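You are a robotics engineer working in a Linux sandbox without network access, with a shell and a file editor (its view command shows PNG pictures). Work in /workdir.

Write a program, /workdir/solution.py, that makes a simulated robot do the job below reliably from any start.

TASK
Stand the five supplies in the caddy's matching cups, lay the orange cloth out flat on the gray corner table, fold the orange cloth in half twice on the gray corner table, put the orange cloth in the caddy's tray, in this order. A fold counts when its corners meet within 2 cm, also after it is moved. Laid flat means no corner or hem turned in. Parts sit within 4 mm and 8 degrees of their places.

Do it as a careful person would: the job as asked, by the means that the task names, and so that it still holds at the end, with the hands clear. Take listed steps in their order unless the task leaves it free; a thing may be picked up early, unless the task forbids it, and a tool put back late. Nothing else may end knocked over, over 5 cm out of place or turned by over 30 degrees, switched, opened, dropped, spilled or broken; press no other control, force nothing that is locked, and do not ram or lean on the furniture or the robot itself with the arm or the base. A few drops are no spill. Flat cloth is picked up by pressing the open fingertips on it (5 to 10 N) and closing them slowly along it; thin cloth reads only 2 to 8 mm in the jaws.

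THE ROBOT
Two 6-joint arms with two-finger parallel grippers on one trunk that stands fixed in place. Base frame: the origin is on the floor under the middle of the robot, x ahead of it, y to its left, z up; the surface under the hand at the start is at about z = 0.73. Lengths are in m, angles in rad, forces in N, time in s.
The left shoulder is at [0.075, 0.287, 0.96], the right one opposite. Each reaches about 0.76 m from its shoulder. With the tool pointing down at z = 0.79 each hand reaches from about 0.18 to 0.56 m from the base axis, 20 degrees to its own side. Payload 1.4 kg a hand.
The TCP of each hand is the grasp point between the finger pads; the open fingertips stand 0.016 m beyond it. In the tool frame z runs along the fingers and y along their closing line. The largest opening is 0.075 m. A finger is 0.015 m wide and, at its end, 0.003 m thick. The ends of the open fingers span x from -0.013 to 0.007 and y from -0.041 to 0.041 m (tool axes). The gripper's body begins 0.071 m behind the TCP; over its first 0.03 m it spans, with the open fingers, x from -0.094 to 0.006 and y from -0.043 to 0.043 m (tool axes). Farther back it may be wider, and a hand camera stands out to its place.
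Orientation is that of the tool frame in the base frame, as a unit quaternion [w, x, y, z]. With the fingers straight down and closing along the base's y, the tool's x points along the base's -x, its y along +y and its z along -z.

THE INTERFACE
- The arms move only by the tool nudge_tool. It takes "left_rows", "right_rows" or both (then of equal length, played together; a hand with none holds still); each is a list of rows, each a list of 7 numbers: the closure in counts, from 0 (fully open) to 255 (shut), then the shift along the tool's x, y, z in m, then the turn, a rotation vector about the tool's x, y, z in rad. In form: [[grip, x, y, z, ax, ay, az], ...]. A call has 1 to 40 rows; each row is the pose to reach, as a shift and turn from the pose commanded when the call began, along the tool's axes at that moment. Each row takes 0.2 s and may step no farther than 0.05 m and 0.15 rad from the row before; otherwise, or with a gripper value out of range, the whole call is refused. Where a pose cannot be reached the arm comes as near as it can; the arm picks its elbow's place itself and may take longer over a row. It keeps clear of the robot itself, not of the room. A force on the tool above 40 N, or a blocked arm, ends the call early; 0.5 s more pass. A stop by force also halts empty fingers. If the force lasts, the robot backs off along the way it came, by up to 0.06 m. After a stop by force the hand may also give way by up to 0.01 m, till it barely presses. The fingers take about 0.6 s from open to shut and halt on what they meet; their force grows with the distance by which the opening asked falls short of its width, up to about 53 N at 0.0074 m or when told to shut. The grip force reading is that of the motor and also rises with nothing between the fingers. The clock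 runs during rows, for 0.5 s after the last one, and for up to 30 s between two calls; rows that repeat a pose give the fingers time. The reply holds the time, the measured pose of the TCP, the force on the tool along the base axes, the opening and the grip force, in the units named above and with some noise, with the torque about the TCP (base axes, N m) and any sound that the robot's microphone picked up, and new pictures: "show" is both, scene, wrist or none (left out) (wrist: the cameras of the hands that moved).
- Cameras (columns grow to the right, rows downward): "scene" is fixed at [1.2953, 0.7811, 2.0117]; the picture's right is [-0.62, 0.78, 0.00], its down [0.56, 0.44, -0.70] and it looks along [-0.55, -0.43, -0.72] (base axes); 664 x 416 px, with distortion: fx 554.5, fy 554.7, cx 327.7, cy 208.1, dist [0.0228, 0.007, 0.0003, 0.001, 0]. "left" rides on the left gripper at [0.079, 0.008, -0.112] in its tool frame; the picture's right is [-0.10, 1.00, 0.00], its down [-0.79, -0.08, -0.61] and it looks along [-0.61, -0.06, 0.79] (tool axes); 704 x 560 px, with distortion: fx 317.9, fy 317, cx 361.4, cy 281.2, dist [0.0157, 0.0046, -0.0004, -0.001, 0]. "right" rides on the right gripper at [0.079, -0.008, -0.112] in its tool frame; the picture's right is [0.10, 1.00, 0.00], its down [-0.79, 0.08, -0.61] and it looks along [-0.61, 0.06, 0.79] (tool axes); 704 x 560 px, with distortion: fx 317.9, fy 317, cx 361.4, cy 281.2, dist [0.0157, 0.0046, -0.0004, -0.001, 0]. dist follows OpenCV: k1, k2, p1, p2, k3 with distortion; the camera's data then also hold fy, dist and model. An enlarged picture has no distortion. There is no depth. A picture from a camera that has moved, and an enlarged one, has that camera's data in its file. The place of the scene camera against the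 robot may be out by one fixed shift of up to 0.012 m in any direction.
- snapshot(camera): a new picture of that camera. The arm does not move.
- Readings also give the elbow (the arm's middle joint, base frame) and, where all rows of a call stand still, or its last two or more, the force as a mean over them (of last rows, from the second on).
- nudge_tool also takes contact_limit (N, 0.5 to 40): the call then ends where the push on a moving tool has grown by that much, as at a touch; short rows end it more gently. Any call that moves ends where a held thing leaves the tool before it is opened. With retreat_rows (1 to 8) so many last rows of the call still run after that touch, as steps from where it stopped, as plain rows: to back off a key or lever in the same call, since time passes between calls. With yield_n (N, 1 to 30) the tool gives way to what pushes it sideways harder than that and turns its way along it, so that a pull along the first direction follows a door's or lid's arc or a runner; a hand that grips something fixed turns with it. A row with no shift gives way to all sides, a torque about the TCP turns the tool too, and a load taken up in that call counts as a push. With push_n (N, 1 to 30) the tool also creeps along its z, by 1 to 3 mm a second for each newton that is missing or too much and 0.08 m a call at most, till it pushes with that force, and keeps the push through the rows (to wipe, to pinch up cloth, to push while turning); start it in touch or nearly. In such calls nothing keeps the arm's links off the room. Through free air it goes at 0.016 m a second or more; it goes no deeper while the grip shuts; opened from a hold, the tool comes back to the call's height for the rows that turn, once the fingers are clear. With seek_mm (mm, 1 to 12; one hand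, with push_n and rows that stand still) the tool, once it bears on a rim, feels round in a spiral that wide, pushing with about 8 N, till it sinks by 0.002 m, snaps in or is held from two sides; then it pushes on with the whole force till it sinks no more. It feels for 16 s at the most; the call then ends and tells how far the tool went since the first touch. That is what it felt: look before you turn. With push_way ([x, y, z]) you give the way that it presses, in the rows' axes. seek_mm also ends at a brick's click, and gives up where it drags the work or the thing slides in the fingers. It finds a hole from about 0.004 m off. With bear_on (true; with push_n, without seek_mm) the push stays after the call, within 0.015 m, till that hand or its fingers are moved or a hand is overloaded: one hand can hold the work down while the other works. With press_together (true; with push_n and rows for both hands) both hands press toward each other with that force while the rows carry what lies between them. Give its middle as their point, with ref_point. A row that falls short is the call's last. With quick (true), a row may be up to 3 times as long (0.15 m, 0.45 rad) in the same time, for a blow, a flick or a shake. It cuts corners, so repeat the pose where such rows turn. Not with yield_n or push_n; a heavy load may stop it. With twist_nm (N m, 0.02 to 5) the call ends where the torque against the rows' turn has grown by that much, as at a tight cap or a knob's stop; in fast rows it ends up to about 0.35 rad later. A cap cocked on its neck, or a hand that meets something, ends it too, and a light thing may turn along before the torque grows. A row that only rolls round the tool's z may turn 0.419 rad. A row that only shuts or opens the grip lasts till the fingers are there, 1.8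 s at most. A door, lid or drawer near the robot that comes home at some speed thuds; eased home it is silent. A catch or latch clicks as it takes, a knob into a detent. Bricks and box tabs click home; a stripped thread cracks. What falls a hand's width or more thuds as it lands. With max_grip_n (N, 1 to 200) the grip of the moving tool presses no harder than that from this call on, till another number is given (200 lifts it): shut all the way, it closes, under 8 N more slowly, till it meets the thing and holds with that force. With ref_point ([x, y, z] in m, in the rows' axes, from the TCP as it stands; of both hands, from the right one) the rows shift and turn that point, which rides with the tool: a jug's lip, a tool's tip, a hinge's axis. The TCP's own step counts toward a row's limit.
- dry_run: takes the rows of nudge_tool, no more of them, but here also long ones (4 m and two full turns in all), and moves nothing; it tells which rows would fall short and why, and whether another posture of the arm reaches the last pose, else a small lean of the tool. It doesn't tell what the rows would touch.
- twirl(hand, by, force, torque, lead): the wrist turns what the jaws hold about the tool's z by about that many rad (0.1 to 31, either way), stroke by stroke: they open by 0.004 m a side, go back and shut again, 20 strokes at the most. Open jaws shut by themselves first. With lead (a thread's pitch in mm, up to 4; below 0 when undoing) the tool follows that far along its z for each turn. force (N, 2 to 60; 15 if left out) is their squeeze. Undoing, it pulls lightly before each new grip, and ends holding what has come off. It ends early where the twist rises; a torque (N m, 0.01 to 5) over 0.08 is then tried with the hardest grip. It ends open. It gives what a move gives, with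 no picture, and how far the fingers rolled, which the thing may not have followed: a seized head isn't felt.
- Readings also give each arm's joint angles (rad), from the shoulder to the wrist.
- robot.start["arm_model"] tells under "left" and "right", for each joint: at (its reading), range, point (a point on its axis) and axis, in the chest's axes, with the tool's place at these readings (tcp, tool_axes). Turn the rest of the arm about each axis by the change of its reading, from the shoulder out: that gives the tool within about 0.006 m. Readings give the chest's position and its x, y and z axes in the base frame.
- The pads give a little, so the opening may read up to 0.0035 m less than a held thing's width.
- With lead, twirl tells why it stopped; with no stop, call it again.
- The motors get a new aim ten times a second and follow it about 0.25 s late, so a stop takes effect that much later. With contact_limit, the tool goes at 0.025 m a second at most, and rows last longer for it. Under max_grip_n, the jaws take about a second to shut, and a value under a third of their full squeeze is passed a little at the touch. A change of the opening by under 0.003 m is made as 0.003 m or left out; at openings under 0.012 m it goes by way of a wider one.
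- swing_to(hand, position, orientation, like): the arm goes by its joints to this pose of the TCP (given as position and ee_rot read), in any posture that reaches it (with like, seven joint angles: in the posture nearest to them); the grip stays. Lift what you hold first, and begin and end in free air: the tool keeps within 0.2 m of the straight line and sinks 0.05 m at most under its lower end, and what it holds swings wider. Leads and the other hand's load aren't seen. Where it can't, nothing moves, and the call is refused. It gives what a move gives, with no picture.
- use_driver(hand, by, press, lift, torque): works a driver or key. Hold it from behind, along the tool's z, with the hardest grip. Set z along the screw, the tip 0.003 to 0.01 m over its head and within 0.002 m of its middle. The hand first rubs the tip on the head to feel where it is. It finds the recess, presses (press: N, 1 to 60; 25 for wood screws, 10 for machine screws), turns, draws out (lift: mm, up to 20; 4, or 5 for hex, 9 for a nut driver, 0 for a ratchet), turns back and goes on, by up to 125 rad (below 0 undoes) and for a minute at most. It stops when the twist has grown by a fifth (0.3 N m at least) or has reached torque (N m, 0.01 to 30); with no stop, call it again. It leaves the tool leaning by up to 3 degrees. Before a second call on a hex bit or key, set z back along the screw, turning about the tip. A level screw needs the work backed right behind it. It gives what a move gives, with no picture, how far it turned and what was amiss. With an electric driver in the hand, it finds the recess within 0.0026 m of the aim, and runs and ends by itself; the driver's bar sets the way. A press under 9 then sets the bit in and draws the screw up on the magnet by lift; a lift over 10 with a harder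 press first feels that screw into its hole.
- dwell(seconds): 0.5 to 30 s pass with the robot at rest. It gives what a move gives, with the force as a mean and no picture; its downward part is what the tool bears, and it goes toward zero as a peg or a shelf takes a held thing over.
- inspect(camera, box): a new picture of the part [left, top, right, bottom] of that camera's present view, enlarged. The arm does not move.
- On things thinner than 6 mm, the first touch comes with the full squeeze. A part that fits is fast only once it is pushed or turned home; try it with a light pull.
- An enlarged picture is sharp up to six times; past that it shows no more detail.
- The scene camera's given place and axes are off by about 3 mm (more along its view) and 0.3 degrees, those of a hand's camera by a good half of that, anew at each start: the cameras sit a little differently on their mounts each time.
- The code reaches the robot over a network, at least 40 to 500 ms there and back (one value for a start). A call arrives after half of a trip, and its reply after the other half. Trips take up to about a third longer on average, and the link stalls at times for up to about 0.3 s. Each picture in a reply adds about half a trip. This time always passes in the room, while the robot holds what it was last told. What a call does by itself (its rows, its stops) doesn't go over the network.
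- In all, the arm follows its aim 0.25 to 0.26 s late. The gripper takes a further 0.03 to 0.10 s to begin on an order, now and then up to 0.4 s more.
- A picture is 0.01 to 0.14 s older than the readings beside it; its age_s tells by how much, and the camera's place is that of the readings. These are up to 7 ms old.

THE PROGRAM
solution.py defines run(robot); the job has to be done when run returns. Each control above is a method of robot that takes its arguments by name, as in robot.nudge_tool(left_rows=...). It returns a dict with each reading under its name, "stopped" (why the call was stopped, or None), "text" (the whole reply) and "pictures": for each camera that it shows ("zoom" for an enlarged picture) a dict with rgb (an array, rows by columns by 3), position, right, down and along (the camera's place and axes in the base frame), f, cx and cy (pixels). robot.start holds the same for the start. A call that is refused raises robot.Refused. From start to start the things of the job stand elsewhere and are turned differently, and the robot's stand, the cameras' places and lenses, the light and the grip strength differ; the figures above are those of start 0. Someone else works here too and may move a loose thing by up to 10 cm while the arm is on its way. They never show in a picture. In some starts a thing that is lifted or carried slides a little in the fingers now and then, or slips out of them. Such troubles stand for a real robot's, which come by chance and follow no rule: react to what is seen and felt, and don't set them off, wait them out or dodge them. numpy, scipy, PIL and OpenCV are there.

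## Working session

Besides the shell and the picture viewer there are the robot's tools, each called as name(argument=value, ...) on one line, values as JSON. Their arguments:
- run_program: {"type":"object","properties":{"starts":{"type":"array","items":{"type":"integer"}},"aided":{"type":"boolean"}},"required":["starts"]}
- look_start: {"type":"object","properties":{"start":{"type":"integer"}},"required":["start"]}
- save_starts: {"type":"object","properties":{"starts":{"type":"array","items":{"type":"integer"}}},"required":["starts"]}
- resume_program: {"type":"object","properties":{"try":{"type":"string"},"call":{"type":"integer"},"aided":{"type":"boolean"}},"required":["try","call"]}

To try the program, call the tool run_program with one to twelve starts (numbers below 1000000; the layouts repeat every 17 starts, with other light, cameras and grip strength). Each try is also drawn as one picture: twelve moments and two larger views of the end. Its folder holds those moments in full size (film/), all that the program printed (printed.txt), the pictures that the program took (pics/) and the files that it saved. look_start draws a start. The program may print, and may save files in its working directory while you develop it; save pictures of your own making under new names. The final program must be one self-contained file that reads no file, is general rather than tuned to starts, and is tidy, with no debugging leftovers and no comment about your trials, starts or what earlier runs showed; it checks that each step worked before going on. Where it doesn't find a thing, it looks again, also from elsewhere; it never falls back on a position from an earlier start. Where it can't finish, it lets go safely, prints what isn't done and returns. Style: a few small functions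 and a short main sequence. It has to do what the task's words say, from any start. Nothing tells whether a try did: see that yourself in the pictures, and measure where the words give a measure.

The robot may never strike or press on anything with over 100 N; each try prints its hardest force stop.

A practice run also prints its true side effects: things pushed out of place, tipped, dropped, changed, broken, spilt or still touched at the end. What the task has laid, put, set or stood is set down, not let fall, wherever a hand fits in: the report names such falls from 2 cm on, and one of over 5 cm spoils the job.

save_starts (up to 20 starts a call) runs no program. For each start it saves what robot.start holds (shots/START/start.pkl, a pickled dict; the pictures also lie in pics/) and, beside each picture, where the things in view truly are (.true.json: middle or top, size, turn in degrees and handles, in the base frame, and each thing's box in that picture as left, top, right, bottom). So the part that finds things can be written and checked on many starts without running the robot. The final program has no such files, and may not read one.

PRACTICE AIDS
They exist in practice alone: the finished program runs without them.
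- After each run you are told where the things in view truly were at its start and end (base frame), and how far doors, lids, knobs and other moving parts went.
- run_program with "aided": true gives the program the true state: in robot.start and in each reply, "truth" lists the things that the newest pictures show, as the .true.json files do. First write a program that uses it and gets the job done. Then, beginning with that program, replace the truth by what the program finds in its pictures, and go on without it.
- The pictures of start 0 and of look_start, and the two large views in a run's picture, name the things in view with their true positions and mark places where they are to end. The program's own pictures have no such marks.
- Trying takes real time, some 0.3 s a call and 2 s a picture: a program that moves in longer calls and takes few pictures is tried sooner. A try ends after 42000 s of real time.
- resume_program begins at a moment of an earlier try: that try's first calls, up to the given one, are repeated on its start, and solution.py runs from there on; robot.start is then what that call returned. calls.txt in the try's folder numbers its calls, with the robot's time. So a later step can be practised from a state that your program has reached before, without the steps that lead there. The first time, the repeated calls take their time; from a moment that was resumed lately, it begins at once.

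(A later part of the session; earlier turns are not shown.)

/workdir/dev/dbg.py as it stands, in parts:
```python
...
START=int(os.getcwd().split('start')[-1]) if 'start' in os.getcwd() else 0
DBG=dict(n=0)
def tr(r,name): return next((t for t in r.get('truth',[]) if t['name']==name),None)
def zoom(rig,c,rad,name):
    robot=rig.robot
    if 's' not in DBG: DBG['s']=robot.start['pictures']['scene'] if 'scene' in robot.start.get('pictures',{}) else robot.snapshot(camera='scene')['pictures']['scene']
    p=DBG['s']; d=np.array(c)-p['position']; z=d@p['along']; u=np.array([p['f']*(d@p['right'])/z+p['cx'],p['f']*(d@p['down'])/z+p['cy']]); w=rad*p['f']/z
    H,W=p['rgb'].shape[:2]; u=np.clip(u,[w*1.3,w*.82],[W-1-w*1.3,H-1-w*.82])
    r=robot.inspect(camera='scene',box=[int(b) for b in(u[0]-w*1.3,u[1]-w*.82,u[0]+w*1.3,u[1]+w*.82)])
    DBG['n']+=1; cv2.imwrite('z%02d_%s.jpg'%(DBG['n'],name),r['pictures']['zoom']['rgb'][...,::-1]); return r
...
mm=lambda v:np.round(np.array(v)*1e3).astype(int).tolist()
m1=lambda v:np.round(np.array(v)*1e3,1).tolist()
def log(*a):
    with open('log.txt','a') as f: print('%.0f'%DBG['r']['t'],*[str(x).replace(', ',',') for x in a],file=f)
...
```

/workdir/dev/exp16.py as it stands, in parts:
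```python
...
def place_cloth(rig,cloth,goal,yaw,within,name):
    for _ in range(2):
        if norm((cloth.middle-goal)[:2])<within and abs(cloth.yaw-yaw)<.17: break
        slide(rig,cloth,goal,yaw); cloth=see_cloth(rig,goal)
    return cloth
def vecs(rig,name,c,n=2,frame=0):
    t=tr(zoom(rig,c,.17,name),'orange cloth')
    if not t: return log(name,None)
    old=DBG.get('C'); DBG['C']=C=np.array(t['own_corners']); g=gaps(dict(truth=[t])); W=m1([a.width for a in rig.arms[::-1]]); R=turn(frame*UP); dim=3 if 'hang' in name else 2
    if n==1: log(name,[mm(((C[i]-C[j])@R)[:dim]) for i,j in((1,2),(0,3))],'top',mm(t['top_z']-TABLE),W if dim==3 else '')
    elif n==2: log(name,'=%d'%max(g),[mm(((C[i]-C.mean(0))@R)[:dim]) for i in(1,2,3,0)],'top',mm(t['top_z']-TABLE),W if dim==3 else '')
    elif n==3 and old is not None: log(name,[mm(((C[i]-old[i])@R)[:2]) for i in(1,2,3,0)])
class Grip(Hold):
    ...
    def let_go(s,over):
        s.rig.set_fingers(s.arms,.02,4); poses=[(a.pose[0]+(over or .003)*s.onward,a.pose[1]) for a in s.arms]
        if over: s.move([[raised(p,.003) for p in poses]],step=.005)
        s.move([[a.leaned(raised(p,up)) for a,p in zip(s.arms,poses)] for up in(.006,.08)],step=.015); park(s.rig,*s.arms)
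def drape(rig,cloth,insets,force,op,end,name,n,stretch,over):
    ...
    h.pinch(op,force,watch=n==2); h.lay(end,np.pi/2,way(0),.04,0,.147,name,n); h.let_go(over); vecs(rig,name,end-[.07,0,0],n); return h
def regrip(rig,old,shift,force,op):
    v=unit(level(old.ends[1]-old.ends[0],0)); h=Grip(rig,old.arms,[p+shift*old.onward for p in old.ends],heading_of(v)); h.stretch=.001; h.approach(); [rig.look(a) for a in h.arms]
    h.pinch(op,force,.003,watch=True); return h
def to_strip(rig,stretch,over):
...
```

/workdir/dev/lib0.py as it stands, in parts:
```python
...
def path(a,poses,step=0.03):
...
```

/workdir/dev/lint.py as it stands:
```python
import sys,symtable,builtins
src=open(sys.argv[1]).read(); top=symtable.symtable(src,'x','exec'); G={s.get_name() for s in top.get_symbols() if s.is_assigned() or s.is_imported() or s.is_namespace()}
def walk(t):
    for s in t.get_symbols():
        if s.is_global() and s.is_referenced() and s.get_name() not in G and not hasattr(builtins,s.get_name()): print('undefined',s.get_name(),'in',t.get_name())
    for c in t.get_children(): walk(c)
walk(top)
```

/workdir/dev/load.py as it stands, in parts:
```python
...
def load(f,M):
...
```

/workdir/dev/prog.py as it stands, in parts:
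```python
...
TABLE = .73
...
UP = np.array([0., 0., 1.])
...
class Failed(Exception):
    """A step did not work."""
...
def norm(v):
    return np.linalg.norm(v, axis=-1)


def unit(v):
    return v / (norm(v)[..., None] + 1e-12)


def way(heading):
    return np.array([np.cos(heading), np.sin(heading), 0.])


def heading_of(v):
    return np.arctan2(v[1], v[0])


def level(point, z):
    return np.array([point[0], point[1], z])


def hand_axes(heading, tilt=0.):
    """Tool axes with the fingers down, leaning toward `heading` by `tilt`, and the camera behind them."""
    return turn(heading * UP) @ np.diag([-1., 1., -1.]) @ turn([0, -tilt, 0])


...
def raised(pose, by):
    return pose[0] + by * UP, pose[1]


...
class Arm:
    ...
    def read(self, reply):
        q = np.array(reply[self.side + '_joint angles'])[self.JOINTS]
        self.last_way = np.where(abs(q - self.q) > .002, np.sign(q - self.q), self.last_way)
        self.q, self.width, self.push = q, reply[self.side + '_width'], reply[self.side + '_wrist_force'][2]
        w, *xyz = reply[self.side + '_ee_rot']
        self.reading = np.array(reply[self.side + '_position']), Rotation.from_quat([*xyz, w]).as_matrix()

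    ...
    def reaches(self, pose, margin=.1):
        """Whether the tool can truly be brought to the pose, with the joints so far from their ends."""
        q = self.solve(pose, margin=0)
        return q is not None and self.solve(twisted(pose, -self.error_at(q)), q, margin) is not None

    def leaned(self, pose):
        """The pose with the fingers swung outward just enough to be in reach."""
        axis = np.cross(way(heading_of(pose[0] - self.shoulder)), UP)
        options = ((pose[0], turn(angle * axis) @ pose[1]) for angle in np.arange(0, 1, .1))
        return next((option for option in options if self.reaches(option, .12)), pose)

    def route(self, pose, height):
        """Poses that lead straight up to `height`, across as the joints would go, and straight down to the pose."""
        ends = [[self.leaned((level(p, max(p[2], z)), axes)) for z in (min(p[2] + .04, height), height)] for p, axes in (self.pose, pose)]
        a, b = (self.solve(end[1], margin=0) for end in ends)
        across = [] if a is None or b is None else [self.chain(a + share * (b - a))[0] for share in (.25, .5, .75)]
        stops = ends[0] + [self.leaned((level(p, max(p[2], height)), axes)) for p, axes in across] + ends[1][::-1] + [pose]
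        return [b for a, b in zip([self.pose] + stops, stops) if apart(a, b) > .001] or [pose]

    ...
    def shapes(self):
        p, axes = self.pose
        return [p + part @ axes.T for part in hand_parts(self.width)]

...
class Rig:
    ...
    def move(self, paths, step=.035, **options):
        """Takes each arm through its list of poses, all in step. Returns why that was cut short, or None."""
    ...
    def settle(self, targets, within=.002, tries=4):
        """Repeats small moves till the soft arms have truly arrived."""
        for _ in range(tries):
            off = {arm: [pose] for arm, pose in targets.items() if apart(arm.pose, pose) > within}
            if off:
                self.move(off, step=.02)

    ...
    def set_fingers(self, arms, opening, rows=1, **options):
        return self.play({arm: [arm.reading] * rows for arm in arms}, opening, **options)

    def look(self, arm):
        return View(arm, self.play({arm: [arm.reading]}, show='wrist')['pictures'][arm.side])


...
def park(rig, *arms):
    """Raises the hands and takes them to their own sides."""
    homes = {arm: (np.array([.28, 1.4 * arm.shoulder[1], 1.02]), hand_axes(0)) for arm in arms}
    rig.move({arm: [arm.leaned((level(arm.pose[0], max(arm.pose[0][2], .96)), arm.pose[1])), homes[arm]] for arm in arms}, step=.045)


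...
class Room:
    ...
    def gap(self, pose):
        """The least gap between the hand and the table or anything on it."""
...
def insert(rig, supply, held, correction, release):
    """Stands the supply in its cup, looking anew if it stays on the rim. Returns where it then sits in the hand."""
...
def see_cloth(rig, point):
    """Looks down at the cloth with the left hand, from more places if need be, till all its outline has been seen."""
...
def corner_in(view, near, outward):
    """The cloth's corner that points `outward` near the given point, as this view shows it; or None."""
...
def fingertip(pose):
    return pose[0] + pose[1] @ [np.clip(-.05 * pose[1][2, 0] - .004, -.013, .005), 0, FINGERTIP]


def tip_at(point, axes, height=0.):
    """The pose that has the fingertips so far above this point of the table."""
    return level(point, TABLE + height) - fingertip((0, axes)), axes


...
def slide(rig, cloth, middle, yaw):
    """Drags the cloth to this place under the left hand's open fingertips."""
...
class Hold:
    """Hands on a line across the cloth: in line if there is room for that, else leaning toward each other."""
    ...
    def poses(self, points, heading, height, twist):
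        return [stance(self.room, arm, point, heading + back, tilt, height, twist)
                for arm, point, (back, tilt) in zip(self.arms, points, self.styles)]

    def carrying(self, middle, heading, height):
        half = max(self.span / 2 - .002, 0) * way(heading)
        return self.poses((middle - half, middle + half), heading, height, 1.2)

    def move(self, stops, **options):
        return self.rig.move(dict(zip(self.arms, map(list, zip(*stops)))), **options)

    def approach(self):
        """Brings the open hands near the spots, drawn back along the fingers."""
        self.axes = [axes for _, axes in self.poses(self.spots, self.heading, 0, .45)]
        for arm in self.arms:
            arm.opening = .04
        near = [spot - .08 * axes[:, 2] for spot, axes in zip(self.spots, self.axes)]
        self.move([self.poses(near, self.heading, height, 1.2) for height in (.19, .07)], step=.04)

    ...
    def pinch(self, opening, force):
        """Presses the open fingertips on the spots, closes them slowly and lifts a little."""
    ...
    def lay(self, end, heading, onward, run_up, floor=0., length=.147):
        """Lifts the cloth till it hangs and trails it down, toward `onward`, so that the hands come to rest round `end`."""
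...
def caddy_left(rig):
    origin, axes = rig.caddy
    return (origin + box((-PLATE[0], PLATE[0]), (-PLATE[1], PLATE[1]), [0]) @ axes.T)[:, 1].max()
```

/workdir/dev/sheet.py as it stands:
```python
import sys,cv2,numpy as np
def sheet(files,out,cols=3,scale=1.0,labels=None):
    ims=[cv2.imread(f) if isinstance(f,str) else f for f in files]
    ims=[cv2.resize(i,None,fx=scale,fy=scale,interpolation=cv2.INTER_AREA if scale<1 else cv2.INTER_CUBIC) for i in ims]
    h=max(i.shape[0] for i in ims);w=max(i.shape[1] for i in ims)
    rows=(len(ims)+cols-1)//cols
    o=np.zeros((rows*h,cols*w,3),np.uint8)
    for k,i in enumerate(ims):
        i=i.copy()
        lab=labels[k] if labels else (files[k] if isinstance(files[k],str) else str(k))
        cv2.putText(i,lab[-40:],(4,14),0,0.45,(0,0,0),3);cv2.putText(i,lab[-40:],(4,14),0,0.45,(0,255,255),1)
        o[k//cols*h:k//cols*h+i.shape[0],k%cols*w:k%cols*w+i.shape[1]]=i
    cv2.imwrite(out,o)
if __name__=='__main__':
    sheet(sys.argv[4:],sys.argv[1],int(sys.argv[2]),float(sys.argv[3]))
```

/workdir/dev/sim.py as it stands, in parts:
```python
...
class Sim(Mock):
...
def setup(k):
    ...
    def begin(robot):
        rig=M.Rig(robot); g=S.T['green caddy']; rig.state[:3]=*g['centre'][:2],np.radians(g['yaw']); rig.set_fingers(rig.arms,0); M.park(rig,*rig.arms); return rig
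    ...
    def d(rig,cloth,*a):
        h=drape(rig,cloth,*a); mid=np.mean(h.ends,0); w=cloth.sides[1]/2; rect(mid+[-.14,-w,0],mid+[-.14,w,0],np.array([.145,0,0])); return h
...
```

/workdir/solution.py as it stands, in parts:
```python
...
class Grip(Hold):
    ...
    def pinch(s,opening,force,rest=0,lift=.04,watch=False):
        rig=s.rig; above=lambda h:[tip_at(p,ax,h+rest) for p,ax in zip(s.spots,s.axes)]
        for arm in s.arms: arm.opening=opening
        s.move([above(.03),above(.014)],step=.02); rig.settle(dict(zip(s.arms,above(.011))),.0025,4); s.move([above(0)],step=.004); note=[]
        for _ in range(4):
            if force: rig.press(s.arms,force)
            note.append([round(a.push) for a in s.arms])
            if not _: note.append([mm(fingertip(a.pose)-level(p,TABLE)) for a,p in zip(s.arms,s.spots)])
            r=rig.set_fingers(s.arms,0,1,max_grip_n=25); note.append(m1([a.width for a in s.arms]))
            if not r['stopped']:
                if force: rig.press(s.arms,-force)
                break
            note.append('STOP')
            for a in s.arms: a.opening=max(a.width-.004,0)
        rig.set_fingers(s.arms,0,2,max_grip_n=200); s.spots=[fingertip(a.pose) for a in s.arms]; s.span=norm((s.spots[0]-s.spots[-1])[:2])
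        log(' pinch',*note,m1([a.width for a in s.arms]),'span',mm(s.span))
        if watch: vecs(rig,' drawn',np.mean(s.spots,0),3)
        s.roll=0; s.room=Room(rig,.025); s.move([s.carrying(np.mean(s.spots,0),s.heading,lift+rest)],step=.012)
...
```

View /workdir/dev/s2.png

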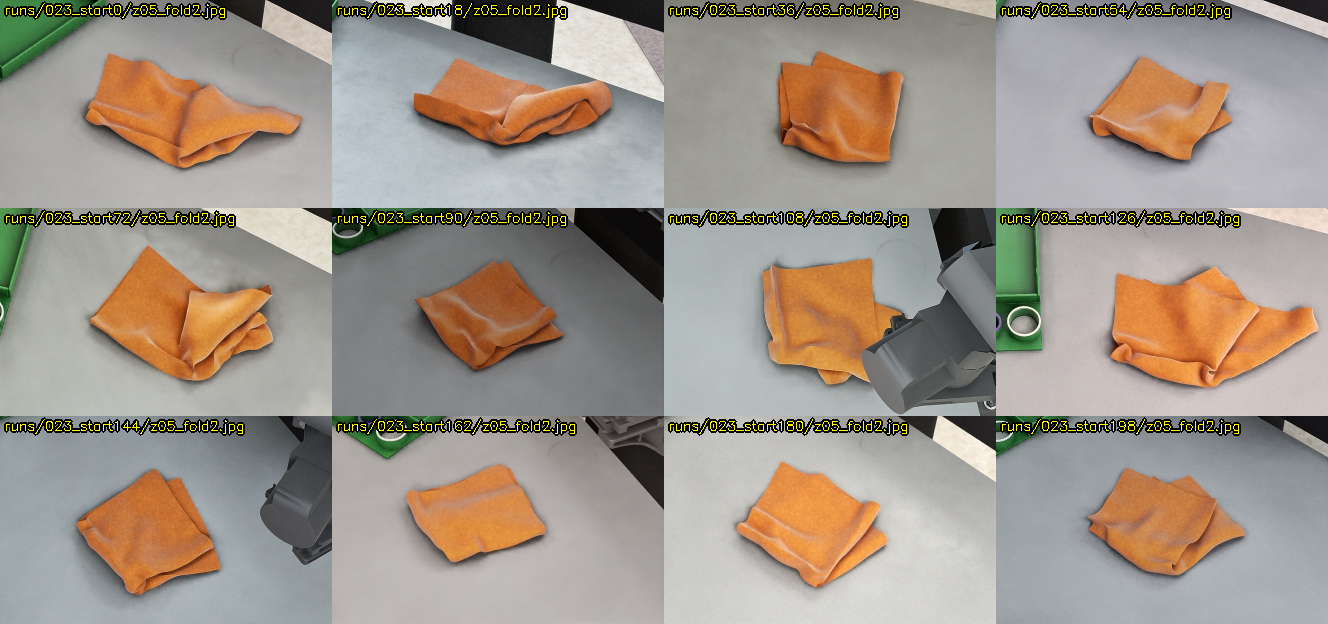

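```bash
cd /workdir
for d in runs/019_start{51,56,61,69,72,81,87,97,109,117} runs/020_start{0,18,36,56,75,95}; do echo "== $d"; cut -d' ' -f2- $d/log.txt | grep -v "sides\|slid" | cut -c1-150 | head -12; done 2>&1 | head -110
```

```text
== runs/019_start51
 take [[-5,-9],[4,1]] grips [[13,41],[9,43]] stops 0 [0.002,0.0024] span 283
 meet [[28,-12],None] over 17 left [[1,1,7],[0,0,9]]
fold1 [296,303,42,41,312,292] [[-37,13,17],[-40,6,10]] 0.748
 take [[-5,-10],[2,1]] grips [[11,42],[10,40]] stops 0 [0.002,0.0099] span 136
 meet [[44,-5],None] over 15 left [[0,0,4],[1,-2,8]]
fold2 [129,68,101,38,81,144] [(0,49,6,5),(2,-23,-33,4),(1,-70,57,-4),(3,45,-31,-4)] 0.771
 take [[-6,-6],[-7,-6]] grips [[8,50],[12,46]] stops 0 [0.0024,0.0068] span 140
pinch3 [115,35,101,62,87,110] [(2,-10,-39,11),(0,51,25,5),(3,21,-29,-4),(1,-62,45,-13)] 0.769
tray [239,72,215,38,35,258] [[-180,119,3],[9,37,0]] 0.778
== runs/019_start56
 take [[-6,-1],[0,0]] grips [[12,40],[10,44]] stops 0 [0.0023,0.0023] span 274
 meet [None,None] over 3 left [[-1,-1,5],[1,0,7]]
fold1 [297,303,77,77,319,300] [[-75,12,16],[-76,6,13]] 0.747
 take [[-7,-2],[1,-2]] grips [[12,40],[8,42]] stops 0 [0.0021,0.0101] span 149
 meet [None,None] over 5 left [[-1,-1,7],[0,0,7]]
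fold2 [141,89,148,72,112,189] [(2,-36,-54,6),(0,51,18,5),(3,53,-54,-6),(1,-70,90,-7)] 0.759
 take [[-3,0],[-10,-9]] grips [[6,48],[11,47]] stops 0 [0.0025,0.0034] span 148
pinch3 [134,63,145,65,112,152] [(0,49,19,27),(3,35,-38,-1),(2,-24,-61,-4),(1,-60,79,-23)] 0.784
tray [216,236,72,63,234,236] [[43,52,26],[23,59,3]] 0.774
== runs/019_start61
 take [[-3,-1],[0,2]] grips [[16,43],[11,41]] stops 1 [0.0024,0.0021] span 269
 meet [[38,-35],None] over 35 left [[2,1,10],[0,0,4]]
fold1 [290,302,83,106,331,288] [[-81,22,3],[-106,8,4]] 0.752
 take [[-7,3],[0,-5]] grips [[17,44],[13,45]] stops 0 [0.0021,0.0028] span 93
 meet [None,None] over 0 left [[0,1,4],[1,-1,4]]
fold2 [132,92,115,105,133,175] [(2,-43,-44,3),(0,62,39,1),(1,-67,69,-3),(3,47,-65,-3)] 0.764
 take [[-5,2],[-18,-15]] grips [[14,46],[11,45]] stops 0 [0.0021,0.0032] span 112
pinch3 [98,44,118,104,131,127] [(0,51,48,13),(3,18,-51,4),(2,-26,-57,-3),(1,-43,60,-12)] 0.78
tray [197,174,47,101,165,219] [[-21,42,7],[37,94,0]] 0.775
== runs/019_start69
 take [[-2,0],[-2,4]] grips [[14,43],[10,45]] stops 1 [0.0021,0.0018] span 273
 meet [[24,-25],[-7,-24]] over 3 left [[0,1,8],[-1,-1,5]]
fold1 [296,302,24,38,299,302] [[24,3,4],[38,-2,2]] 0.758
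 take [[-2,15],[0,3]] grips [[11,45],[12,43]] stops 1 [0.0022,0.0015] span 107
 meet [[16,29],[6,-7]] over 0 left [[1,-6,7],[2,3,6]]
fold2 [108,30,65,45,48,93] [(1,63,16,7),(3,-30,12,0),(2,-1,4,-3),(0,-33,-33,-4)] 0.773
 take [[30,44],[3,3]] grips [[12,50],[11,47]] stops 1 [0.0122,0.0127] span 79
pinch3 [151,30,71,75,89,101] [[71,4,4],[-36,-66,3]] 0.787
tray [118,122,34,41,110,129] [(1,17,-54,32),(2,17,-55,-2),(0,-34,42,-14),(3,0,66,-14)] 0.785
== runs/019_start72
 take [[-3,2],[-6,1]] grips [[13,44],[11,42]] stops 0 [0.0021,0.0021] span 274
 meet [[-3,-5],[-9,-4]] over 3 left [[0,-1,6],[-1,0,6]]
fold1 [289,302,25,21,294,297] [[25,5,2],[19,-8,4]] 0.748
 take [[-5,35],[-1,4]] grips [[15,46],[11,46]] stops 0 [0.0029,0.0021] span 99
 meet [[15,34],None] over 0 left [[2,-1,12],[9,14,0]]
fold2 [54,68,19,55,35,80] [(1,18,-30,7),(2,16,-12,0),(0,11,23,-4),(3,-44,20,-4)] 0.77
== runs/019_start81
cut: runs/019_start81/log.txt: No such file or directory
== runs/019_start87
 take [[-2,1],[-4,8]] grips [[14,44],[10,44]] stops 0 [0.0023,0.0012] span 278
 meet [None,None] over 1 left [[0,2,2],[-1,0,1]]
fold1 [294,303,122,128,337,309] [[-122,14,4],[-128,5,0]] 0.753
 take [[-3,7],[-5,0]] grips [[18,48],[11,50]] stops 1 [0.0023,0.0031] span 105
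 meet [None,None] over 0 left [[1,3,2],[1,1,2]]
fold2 [137,124,121,124,178,176] [(1,-70,49,31),(2,-57,-65,-9),(3,67,-54,-10),(0,59,70,-12)] 0.785
MOVE False fell short
MOVE False None
MOVE False fell short
 take [[0,16],[-20,-6]] grips [[8,50],[10,50]] stops 0 [0.0051,0.002] span 120
pinch3 [104,91,123,132,173,143] [(1,-48,44,33),(0,41,80,-9),(2,-42,-72,-10),(3,47,-52,-14)] 0.784
tray [196,41,237,118,77,265] [[-191,140,10],[-8,118,3]] 0.784
== runs/019_start97
 take [[-3,2],[-2,0]] grips [[13,43],[11,43]] stops 0 [0.002,0.0024] span 269
 meet [None,[42,1]] over 5 left [[0,1,7],[0,-1,8]]
fold1 [300,302,119,58,309,315] [[-119,6,4],[-58,0,3]] 0.751
 take [[-5,4],[1,2]] grips [[14,45],[11,47]] stops 0 [0.002,0.0036] span 111
 meet [None,None] over 0 left [[0,1,4],[2,-1,5]]
fold2 [93,119,103,55,126,131] [(2,-69,-30,13),(0,50,11,-3),(1,-28,63,-4),(3,48,-44,-5)] 0.771
 take [[1,6],[-9,-12]] grips [[13,50],[11,48]] stops 1 [0.0024,0.002] span 100
pinch3 [67,77,102,71,125,97] [(2,-61,-32,6),(3,16,-41,2),(1,-6,54,1),(0,52,20,-9)] 0.773
tray [142,229,110,57,194,194] [(1,-47,68,22),(0,70,-8,-6),(3,100,-56,-6),(2,-124,-5,-10)] 0.775
== runs/019_start109
 take [[-7,-3],[-1,5]] grips [[11,42],[12,41]] stops 0 [0.0022,0.0024] span 281
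 meet [[-2,-20],[-13,-19]] over 3 left [[0,0,7],[1,0,6]]
fold1 [296,303,37,28,305,297] [[36,9,7],[28,2,5]] 0.752
 take [[-6,24],[-3,3]] grips [[15,46],[10,43]] stops 0 [0.0038,0.0022] span 101
 meet [[0,20],[-33,-2]] over 0 left [[-3,5,11],[-2,7,3]]
fold2 [19,10,28,17,13,35] [(1,15,-13,4),(2,-2,9,0),(0,-1,-5,-2),(3,-12,10,-2)] 0.77
MOVE False stopped in row 3 (left hand): the arm was blocked (arm near the robot's body); the commanded pose is now the measured one
MOVE False fell short
 take [[1,9],[-5,-1]] grips [[-2,42],[-16,61]] stops 1 [0.0046,0.0] span 163
== runs/019_start117
 take [[-2,-2],[-7,7]] grips [[14,42],[13,40]] stops 1 [0.0022,0.0021] span 278
 meet [[-32,-25],[-17,-30]] over 0 left [[0,0,6],[2,0,8]]
fold1 [292,297,56,41,313,283] [[55,10,6],[41,7,0]] 0.751
 take [[-1,9],[-8,-5]] grips [[17,43],[26,45]] stops 0 [0.0054,0.0019] span 111
 meet [[-9,13],[-26,2]] over 0 left [[-1,2,6],[3,-1,8]]
MOVE True fell short
fold2 [45,38,46,68,56,79] [(1,34,-14,3),(2,5,21,0),(3,-34,28,0),(0,-6,-35,-2)] 0.766
MOVE True fell short
 take [[13,-3],[-7,-5]] grips [[18,48],[18,46]] stops 0 [0.0024,0.0034] span 79
pinch3 [39,23,41,53,70,34] [(3,-11,10,11),(2,-5,31,3),(1,17,-3,-5),(0,0,-38,-9)] 0.776
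tray [231,82,72,161,200,138] [[54,32,-36],[74,-143,-1]] 0.787
== runs/020_start0
mode 0 [20,19,40]
fold1 [-3,6,2] [-7,6,1] z [2,3,1,1] top 15
CYCLE [20,19,40] 12 5
 take [[-7,-4],[0,0]] grips [[21,59],[19,61]] F [12.9,16.3] stops 0 [3.2,2.1] span 269
cyc_up [-4,14,-14] [35,20,12] z [13,13,27,1] top 49
 put over 3 left [[2,1],[2,0]] F [11.3,10.0] went [1,-8]
MOVE fell short
 moved [[-8,-11],[1,-20],[-1,-14],[-47,-34]]
CYCLE [20,19,40] 7 3
 take [[-10,1],[-1,-3]] grips [[21,62],[19,65]] F [8.9,9.1] stops 0 [4.0,2.7] span 249
cyc_up [-12,14,19] [11,20,41] z [50,25,6,9] top 51
 put over 2 left [[4,5],[2,1]] F [9.2,13.7] went [2,-4]
== runs/020_start18
mode 1 [20,19,40]
 take [[0,-5],[-2,6]] grips [[22,58],[19,59]] F [9.0,13.6] stops 0 [2.2,1.9] span 265
```

```bash
cd /workdir; for s in 0 18 36 54 72 90 108 126 144 162 180 198; do grep -m1 pinch runs/023_start$s/log.txt | cut -c1-150; done; echo; for s in 0 18 36 54 72 90; do grep -m1 pinch runs/022_start$s/log.txt | cut -c1-150; done; python dev/sheet.py dev/s2.png 4 0.5 runs/022_start{18,162,198,54}/z0{7,8}*.jpg runs/023_start{0,108,126,198}/z01*.jpg
```

```text
98  pinch [6,8] [[0,-1,0],[-2,0,4]] [2.1,2.1] [1.9,2.1] span 273
104  pinch [8,7] [[-2,-2,-2],[1,2,4]] [2.4,2.4] [2.2,2.4] span 271
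96  pinch [7,13] [[0,-1,2],[-1,1,5]] [2.6,2.1] [2.3,1.8] span 282
98  pinch [12,12] [[0,0,7],[1,2,4]] [2.5,2.5] [2.2,2.2] span 272
114  pinch [10,8] [[0,2,5],[-1,1,4]] [2.1,1.8] [2.1,1.8] span 274
95  pinch [10,13] [[0,0,1],[-1,1,5]] [2.2,2.5] [2.2,2.5] span 275
96  pinch [8,10] [[-1,-1,2],[-1,0,2]] [2.0,2.0] [2.0,2.0] span 273
114  pinch [10,10] [[-1,-1,1],[1,1,5]] [2.3,2.6] [2.3,2.3] span 271
94  pinch [9,11] [[0,1,5],[2,2,3]] [2.3,2.3] [1.9,1.9] span 275
108  pinch [10,11] [[-1,3,-1],[0,1,2]] [2.3,2.3] [2.1,1.8] span 271
104  pinch [10,12] [[0,1,4],[-2,1,2]] [2.2,2.4] [1.9,2.4] span 273
93  pinch [10,12] [[3,2,2],[-1,3,4]] [2.2,2.2] [2.0,1.8] span 274

96  pinch [6,12] [[-1,-1,0],[-1,0,3]] [2.1,2.5] [1.9,2.3] span 273
104  pinch [6,12] [[-1,-3,-1],[1,1,4]] [2.4,2.4] [2.4,2.4] span 269
94  pinch [7,12] [[-3,0,2],[2,2,5]] [2.1,1.8] [2.1,1.8] span 278
97  pinch [12,11] [[-1,1,7],[2,3,4]] [2.2,2.2] [2.2,2.2] span 272
112  pinch [11,10] [[0,2,4],[0,1,3]] [2.1,2.6] [1.8,2.3] span 264
96  pinch [11,14] [[1,1,2],[-1,0,6]] [2.2,2.2] [2.2,2.2] span 274
```

View /workdir/dev/s2.png

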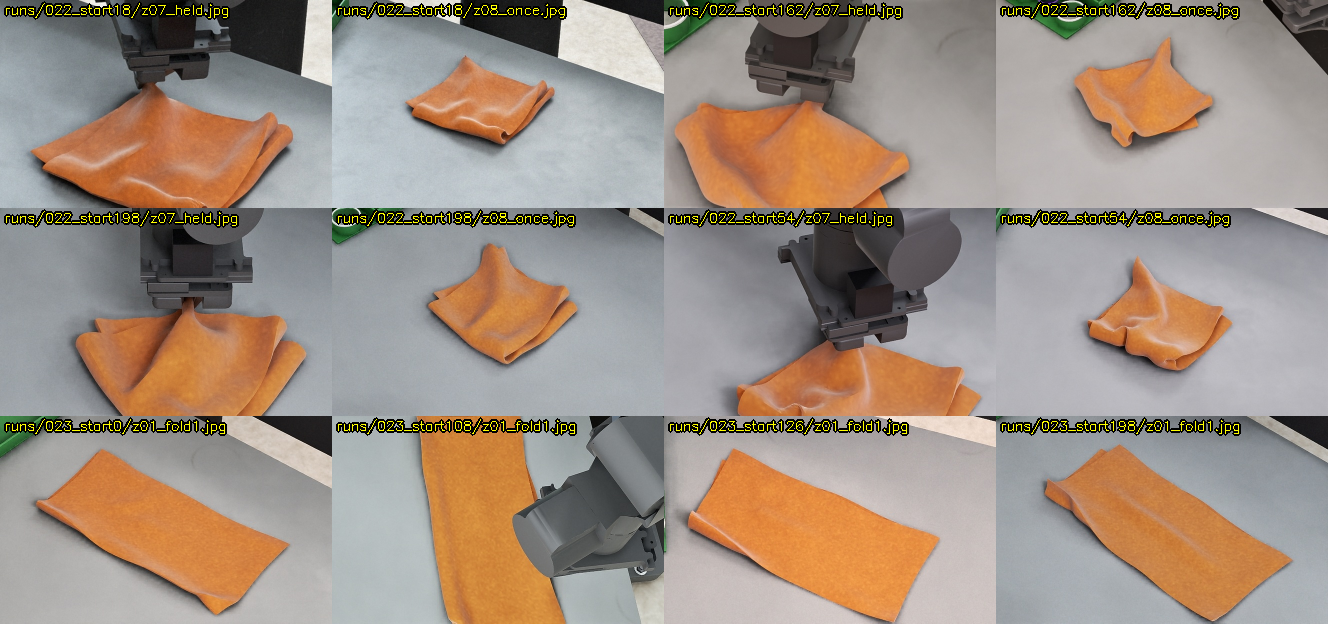

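```bash
cd /workdir; python - <<'E'
s=open('dev/exp16.py').read()
base=s[:s.index('def regrip(')].replace("s.rig.set_fingers(s.arms,.02,4)","s.rig.set_fingers(s.arms,.025,4)")
base+='''def to_strip(rig,x=.435):
    for s in rig.supplies: s.done=True
    cloth=see_cloth(rig,[.5,.33]); y0=np.clip(caddy_left(rig)+.085,.09,.155)
    cloth=place_cloth(rig,cloth,np.array([.41,y0+.14,TABLE]),0,.035,'slid'); park(rig,rig.left)
    drape(rig,cloth,(.012,.012),8,.04,np.array([.42,y0+.135,TABLE]),'fold1',1,-.0005,0)
    cloth=see_cloth(rig,[.35,y0+.135]); goal=np.array([x,y0+.077,TABLE])
    slide(rig,cloth,goal,np.pi/2); cloth=see_cloth(rig,goal)
    if cloth.sides[0]<.2: raise Failed('not turned')
    cloth=place_cloth(rig,cloth,goal,0,.02,'slid'); park(rig,rig.left); vecs(rig,'strip',goal,1); return cloth,y0
'''
open('dev/base17.py','w').write(base)
E
cat > dev/exp17.py <<'E'
KINDS=dict(t18=(45,.018,.018,.055),t26=(45,.026,.026,.075),c40=(90,.024,.02,.046),r30=(135,.012,.012,.036),r42=(135,.018,.018,.048))
def corners(rig,name,c,rad=.15):
    t=tr(zoom(rig,c,rad,name),'orange cloth'); DBG['C']=np.array(t['own_corners']) if t else DBG['C']; return DBG['C']
def ends(rig,cloth,kind,rest=0,force=8,op=None,deeper=0):
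    H,along,inward,opening=KINDS[kind]; C=cloth.corners; ex=unit(C[1]-C[0]+C[2]-C[3]); ey=np.cross(UP,ex); H=np.radians(H)
    at=lambda c,side:c+((along+deeper)*ex+side*(inward+deeper)*ey)/2**.5
    h=Grip(rig,(rig.right,rig.left),[at(C[0],1),at(C[3],-1)],heading_of(ey)); h.styles=((H-np.pi/2,.55),(-H-np.pi/2,.7)); h.stretch=-.002; h.approach(); note=[]
    for i,(arm,c,side) in enumerate(zip(h.arms,(C[0],C[3]),(1,-1))):
        e=corner_in(rig.look(arm),c,-unit(ex+side*ey)); note.append(e is not None and mm((e-c)[:2]))
        if e is not None and not i: h.spots[i]=at(e,side)
    log(' seen',*note); h.pinch(op or opening,force,rest,.03); h.opening=op or opening; return h
def state(rig,h,name,c):
    C=corners(rig,name,c); f=fingertip(rig.right.pose); log(name,[mm(C[i]-f) for i in(0,3)],'B',[mm(C[i]-f) for i in(1,2)] if name!='up' else '',m1([a.width for a in h.arms])); return C
def s_lay(rig,h,xb):
    mid=np.mean(h.spots,0); H=np.pi/2; L=.28; at=lambda x,z:h.carrying(np.array([xb+x,mid[1],TABLE]),H,z); [rig.look(a) for a in h.arms]
    state(rig,h,'up',h.spots[0]); h.move([at(.04,.1),at(.04,.2),at(-.02,L+.04),at(-.02,L+.04)],step=.03)
    C=corners(rig,'hang',np.array([xb,mid[1],TABLE+.15]),.2); log('hang B',mm(C[1]-C[2]),'A',mm(C[0]-C[3]),'z',mm(C[1,2]-TABLE))
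    h.move([at(-.01,L-.01),at(.07,.2),at(.155,.12),at(.13,.09),at(.075,.04),at(.05,.03)],step=.015); rig.look(rig.right)
    x=mid*1; x[0]=xb+.05
    for z in (.018,.012):
        C=corners(rig,'aim',x,.12); d=level(C[1]+C[2]-C[0]-C[3],0)/2; x=np.mean([fingertip(a.pose) for a in h.arms],0)+d; log(' aim',mm(d[:2])); h.move([h.carrying(x,H,z)],step=.008); rig.settle(dict(zip(h.arms,h.carrying(x,H,z))),.003,2)
    h.move([h.carrying(x,H,.005)],step=.005); state(rig,h,'down',x); [rig.look(a) for a in h.arms]
def off(rig,h,name,c):
    rig.set_fingers(h.arms,h.opening*.7,4); h.move([[a.leaned(raised(a.pose,up)) for a in h.arms] for up in(.03,.08)],step=.015); rig.look(rig.right); park(rig,*h.arms); return show(rig,name,c)
def show(rig,name,c):
    C=corners(rig,name,c); m=C.mean(0); m[2]=TABLE; log(name,'=%d'%(1e3*max(norm(a-b) for a in C for b in C)),[mm(C[i]-m) for i in(0,3,1,2)]); return C
def pat(rig,C,c):
    p=C.mean(0); h=Grip(rig,(rig.right,),[p],np.pi/4); arm=rig.right; arm.opening=.012; ax=h.poses([p],np.pi/4,0,.45)[0][1]; p=p+.008*way(np.pi/4)
    rig.move({arm:arm.route(tip_at(p,ax,.05),TABLE+.15)},step=.045); h.move([[tip_at(p,ax,.003)]],step=.008); rig.set_fingers([arm],.05,5); h.move([[arm.leaned(raised(arm.pose,.08))]],step=.02); park(rig,arm); return show(rig,'pat',c)
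def run_cloth(robot,k):
    rig=begin(robot); kind=['t18','t26','c40','r30','t18','t26','c40','r42','t18','t26','c40','r42'][k]; log(kind)
    cloth,y0=to_strip(rig); h=ends(rig,cloth,kind); s_lay(rig,h,.3); c=np.array([.37,y0+.07,TABLE]); C=off(rig,h,'fold2',c); C=pat(rig,C,c)
    cloth=see_cloth(rig,c); park(rig,rig.left); h=ends(rig,cloth,kind,force=12); C=corners(rig,'up4',h.spots[0]); log('up4',[mm(C[i]-fingertip(rig.right.pose)) for i in(0,3,1,2)])
    h.lay(level([.32,y0+.077],TABLE),np.pi/2,way(np.pi),.0,0,.135,'again',1); off(rig,h,'again',c)
def run(robot):
    DBG['cap']=400
    try: run_cloth(robot,START//17)
    except (TimeUp,Failed) as e: print('ended',repr(e))
E
cat > dev/x8.py <<'E'
import sys; sys.path.insert(0,'/workdir/dev')
from sim import *
from scipy.optimize import linprog
from scipy.spatial import ConvexHull
def depth(A,B):
    E=np.r_[ConvexHull(A).equations,ConvexHull(B).equations]; r=linprog([0,0,0,1],A_ub=np.c_[E[:,:3],-np.ones(len(E))],b_ub=-E[:,3],bounds=[(None,None)]*4); return 2*r.x[3]
for k in map(int,sys.argv[1:]):
    M,S=setup(k); st=M.stance; G=[]
    def s(room,arm,point,heading,tilt,height=0.,twist=.45):
        try: return st(room,arm,point,heading,tilt,height,twist)
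        except M.Failed:
            pose=M.tip_at(point,M.hand_axes(heading,tilt),height); c=pose[0]+pose[1]@M.CAMERA
            print('  fail',arm.side,M.mm(point[:2]),'h %.3f head %.0f'%(height,np.degrees(heading)),M.mm(c[[0,2]]),M.mm(room.gap(pose)),arm.reaches(M.raised(pose,.01))); raise
    M.stance=s; mv=M.Hold.move
    def m(h,stops,**kw):
        r=mv(h,stops,**kw)
        if len(h.arms)==2 and h.span<.2:
            a,b=[x.shapes()[4:] for x in h.arms]; G.append((round(1e3*min(depth(p,q) for p in a for q in b)),[round(np.degrees(M.heading_of(-x.pose[1][:,0]))) for x in h.arms],[round(np.arccos(-x.pose[1][2,2]),2) for x in h.arms]))
        return r
    M.Hold.move=m
    if hasattr(M,'corners'):
        def c(rig,name,c,rad=0):
            f=M.fingertip(rig.right.pose)
            if name=='fold2': y=S.poly[0,1]; S.poly=np.array([[.3,y,.732],[.44,y,.732],[.44,y+.14,.732],[.3,y+.14,.732]])
            return np.array([S.poly[0]]*4) if name in('fold2','pat') else np.array([f]*4)
        M.corners=c
    M.run(S); print(k,k%17,open('log.txt').read().split('\n')[-2].split()[1],S.short[:2],min(G),G[2])
E
cat dev/prog.py dev/dbg.py dev/sup.py dev/base17.py dev/exp17.py > solution.py; python dev/lint.py solution.py; python dev/x8.py 0 18 36 54 72 90 108 126 144 162 180 198 2>&1 | sed 's/np.float64//g' | tail -40
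```

```text
0 0 again [] (1, [45, -45], [(0.55), (0.7)]) (12, [45, -53], [(0.55), (0.7)])
18 1 again [] (-6, [45, -45], [(0.55), (0.7)]) (2, [45, -45], [(0.55), (0.7)])
36 2 again [] (15, [90, -64], [(0.55), (0.7)]) (32, [90, -90], [(0.55), (0.7)])
  fail left [294, 232] h 0.000 head -135 [393, 780] 12 False
ended Failed('the cloth is out of reach')
Traceback (most recent call last):
  File "/workdir/dev/x8.py", line 27, in <module>
    M.run(S); print(k,k%17,open('log.txt').read().split('\n')[-2].split()[1],S.short[:2],min(G),G[2])
                                                                                         ~~~^^^
ValueError: min() iterable argument is empty
```

```bash
cd /workdir; python - <<'E'
s=open('dev/base17.py').read()
s=s.replace("for arm in s.arms: arm.opening=opening\n        s.move([above(.03)","for arm,o in zip(s.arms,np.broadcast_to(opening,len(s.arms))): arm.opening=o\n        s.move([above(.03)")
open('dev/base17.py','w').write(s)
s=open('dev/exp17.py').read()
s=s.replace("[at(C[0],1),at(C[3],-1)],heading_of(ey)); h.styles=((H-np.pi/2,.55),(-H-np.pi/2,.7))","[at(C[0],1),C[3]+.017*ex-.014*ey],heading_of(ey)); h.styles=((H-np.pi/2,.5),(np.pi,.7))").replace("h.pinch(op or opening,force,rest,.03)","h.pinch((op or opening,.046),force,rest,.03)")
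open('dev/exp17.py','w').write(s)
E
cat dev/prog.py dev/dbg.py dev/sup.py dev/base17.py dev/exp17.py > solution.py; python dev/lint.py solution.py; python dev/x8.py 0 18 36 54 72 90 108 126 144 162 180 198 2>&1 | sed 's/np.float64//g' | tail -40; python - <<'E'
import pickle
s=pickle.load(open('/workdir/shots/0/start.pkl','rb')); print(s['arm_model']['left']['range'])
E
```

```text
0 0 again [] (8, [45, -90], [(0.5), (0.7)]) (14, [45, -90], [(0.5), (0.7)])
18 1 again [] (5, [45, -90], [(0.5), (0.7)]) (12, [45, -90], [(0.5), (0.7)])
36 2 again [] (17, [90, -64], [(0.57), (0.7)]) (29, [90, -90], [(0.5), (0.7)])
54 3 again [] (11, [135, -90], [(0.5), (0.7)]) (18, [135, -90], [(0.5), (0.7)])
72 4 again [('right', [0.308, 0.165, 0.8], 125), ('right', [0.308, 0.165, 0.792], 130)] (8, [45, -90], [(0.5), (0.7)]) (15, [45, -90], [(0.5), (0.7)])
90 5 again [] (5, [45, -90], [(0.5), (0.7)]) (9, [45, -90], [(0.5), (0.7)])
108 6 again [('right', [0.308, 0.167, 0.8], 125), ('right', [0.308, 0.167, 0.792], 129)] (21, [90, -47], [(0.71), (0.7)]) (29, [90, -90], [(0.5), (0.7)])
126 7 again [] (8, [135, -90], [(0.5), (0.7)]) (15, [135, -90], [(0.5), (0.7)])
144 8 again [] (8, [45, -90], [(0.5), (0.7)]) (15, [45, -90], [(0.5), (0.7)])
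162 9 again [] (5, [45, -90], [(0.5), (0.7)]) (10, [45, -90], [(0.5), (0.7)])
180 10 again [] (16, [90, -64], [(0.57), (0.7)]) (29, [90, -90], [(0.5), (0.7)])
198 11 again [] (9, [135, -90], [(0.5), (0.7)]) (13, [135, -90], [(0.5), (0.7)])
[[-2.58309, 3.01942], [-1.53589, 2.05949], [0.0, 0.0], [0.03491, 3.05433], [-1.53589, 1.53589], [0.03491, 3.10669], [-2.05949, 2.05949]]
```

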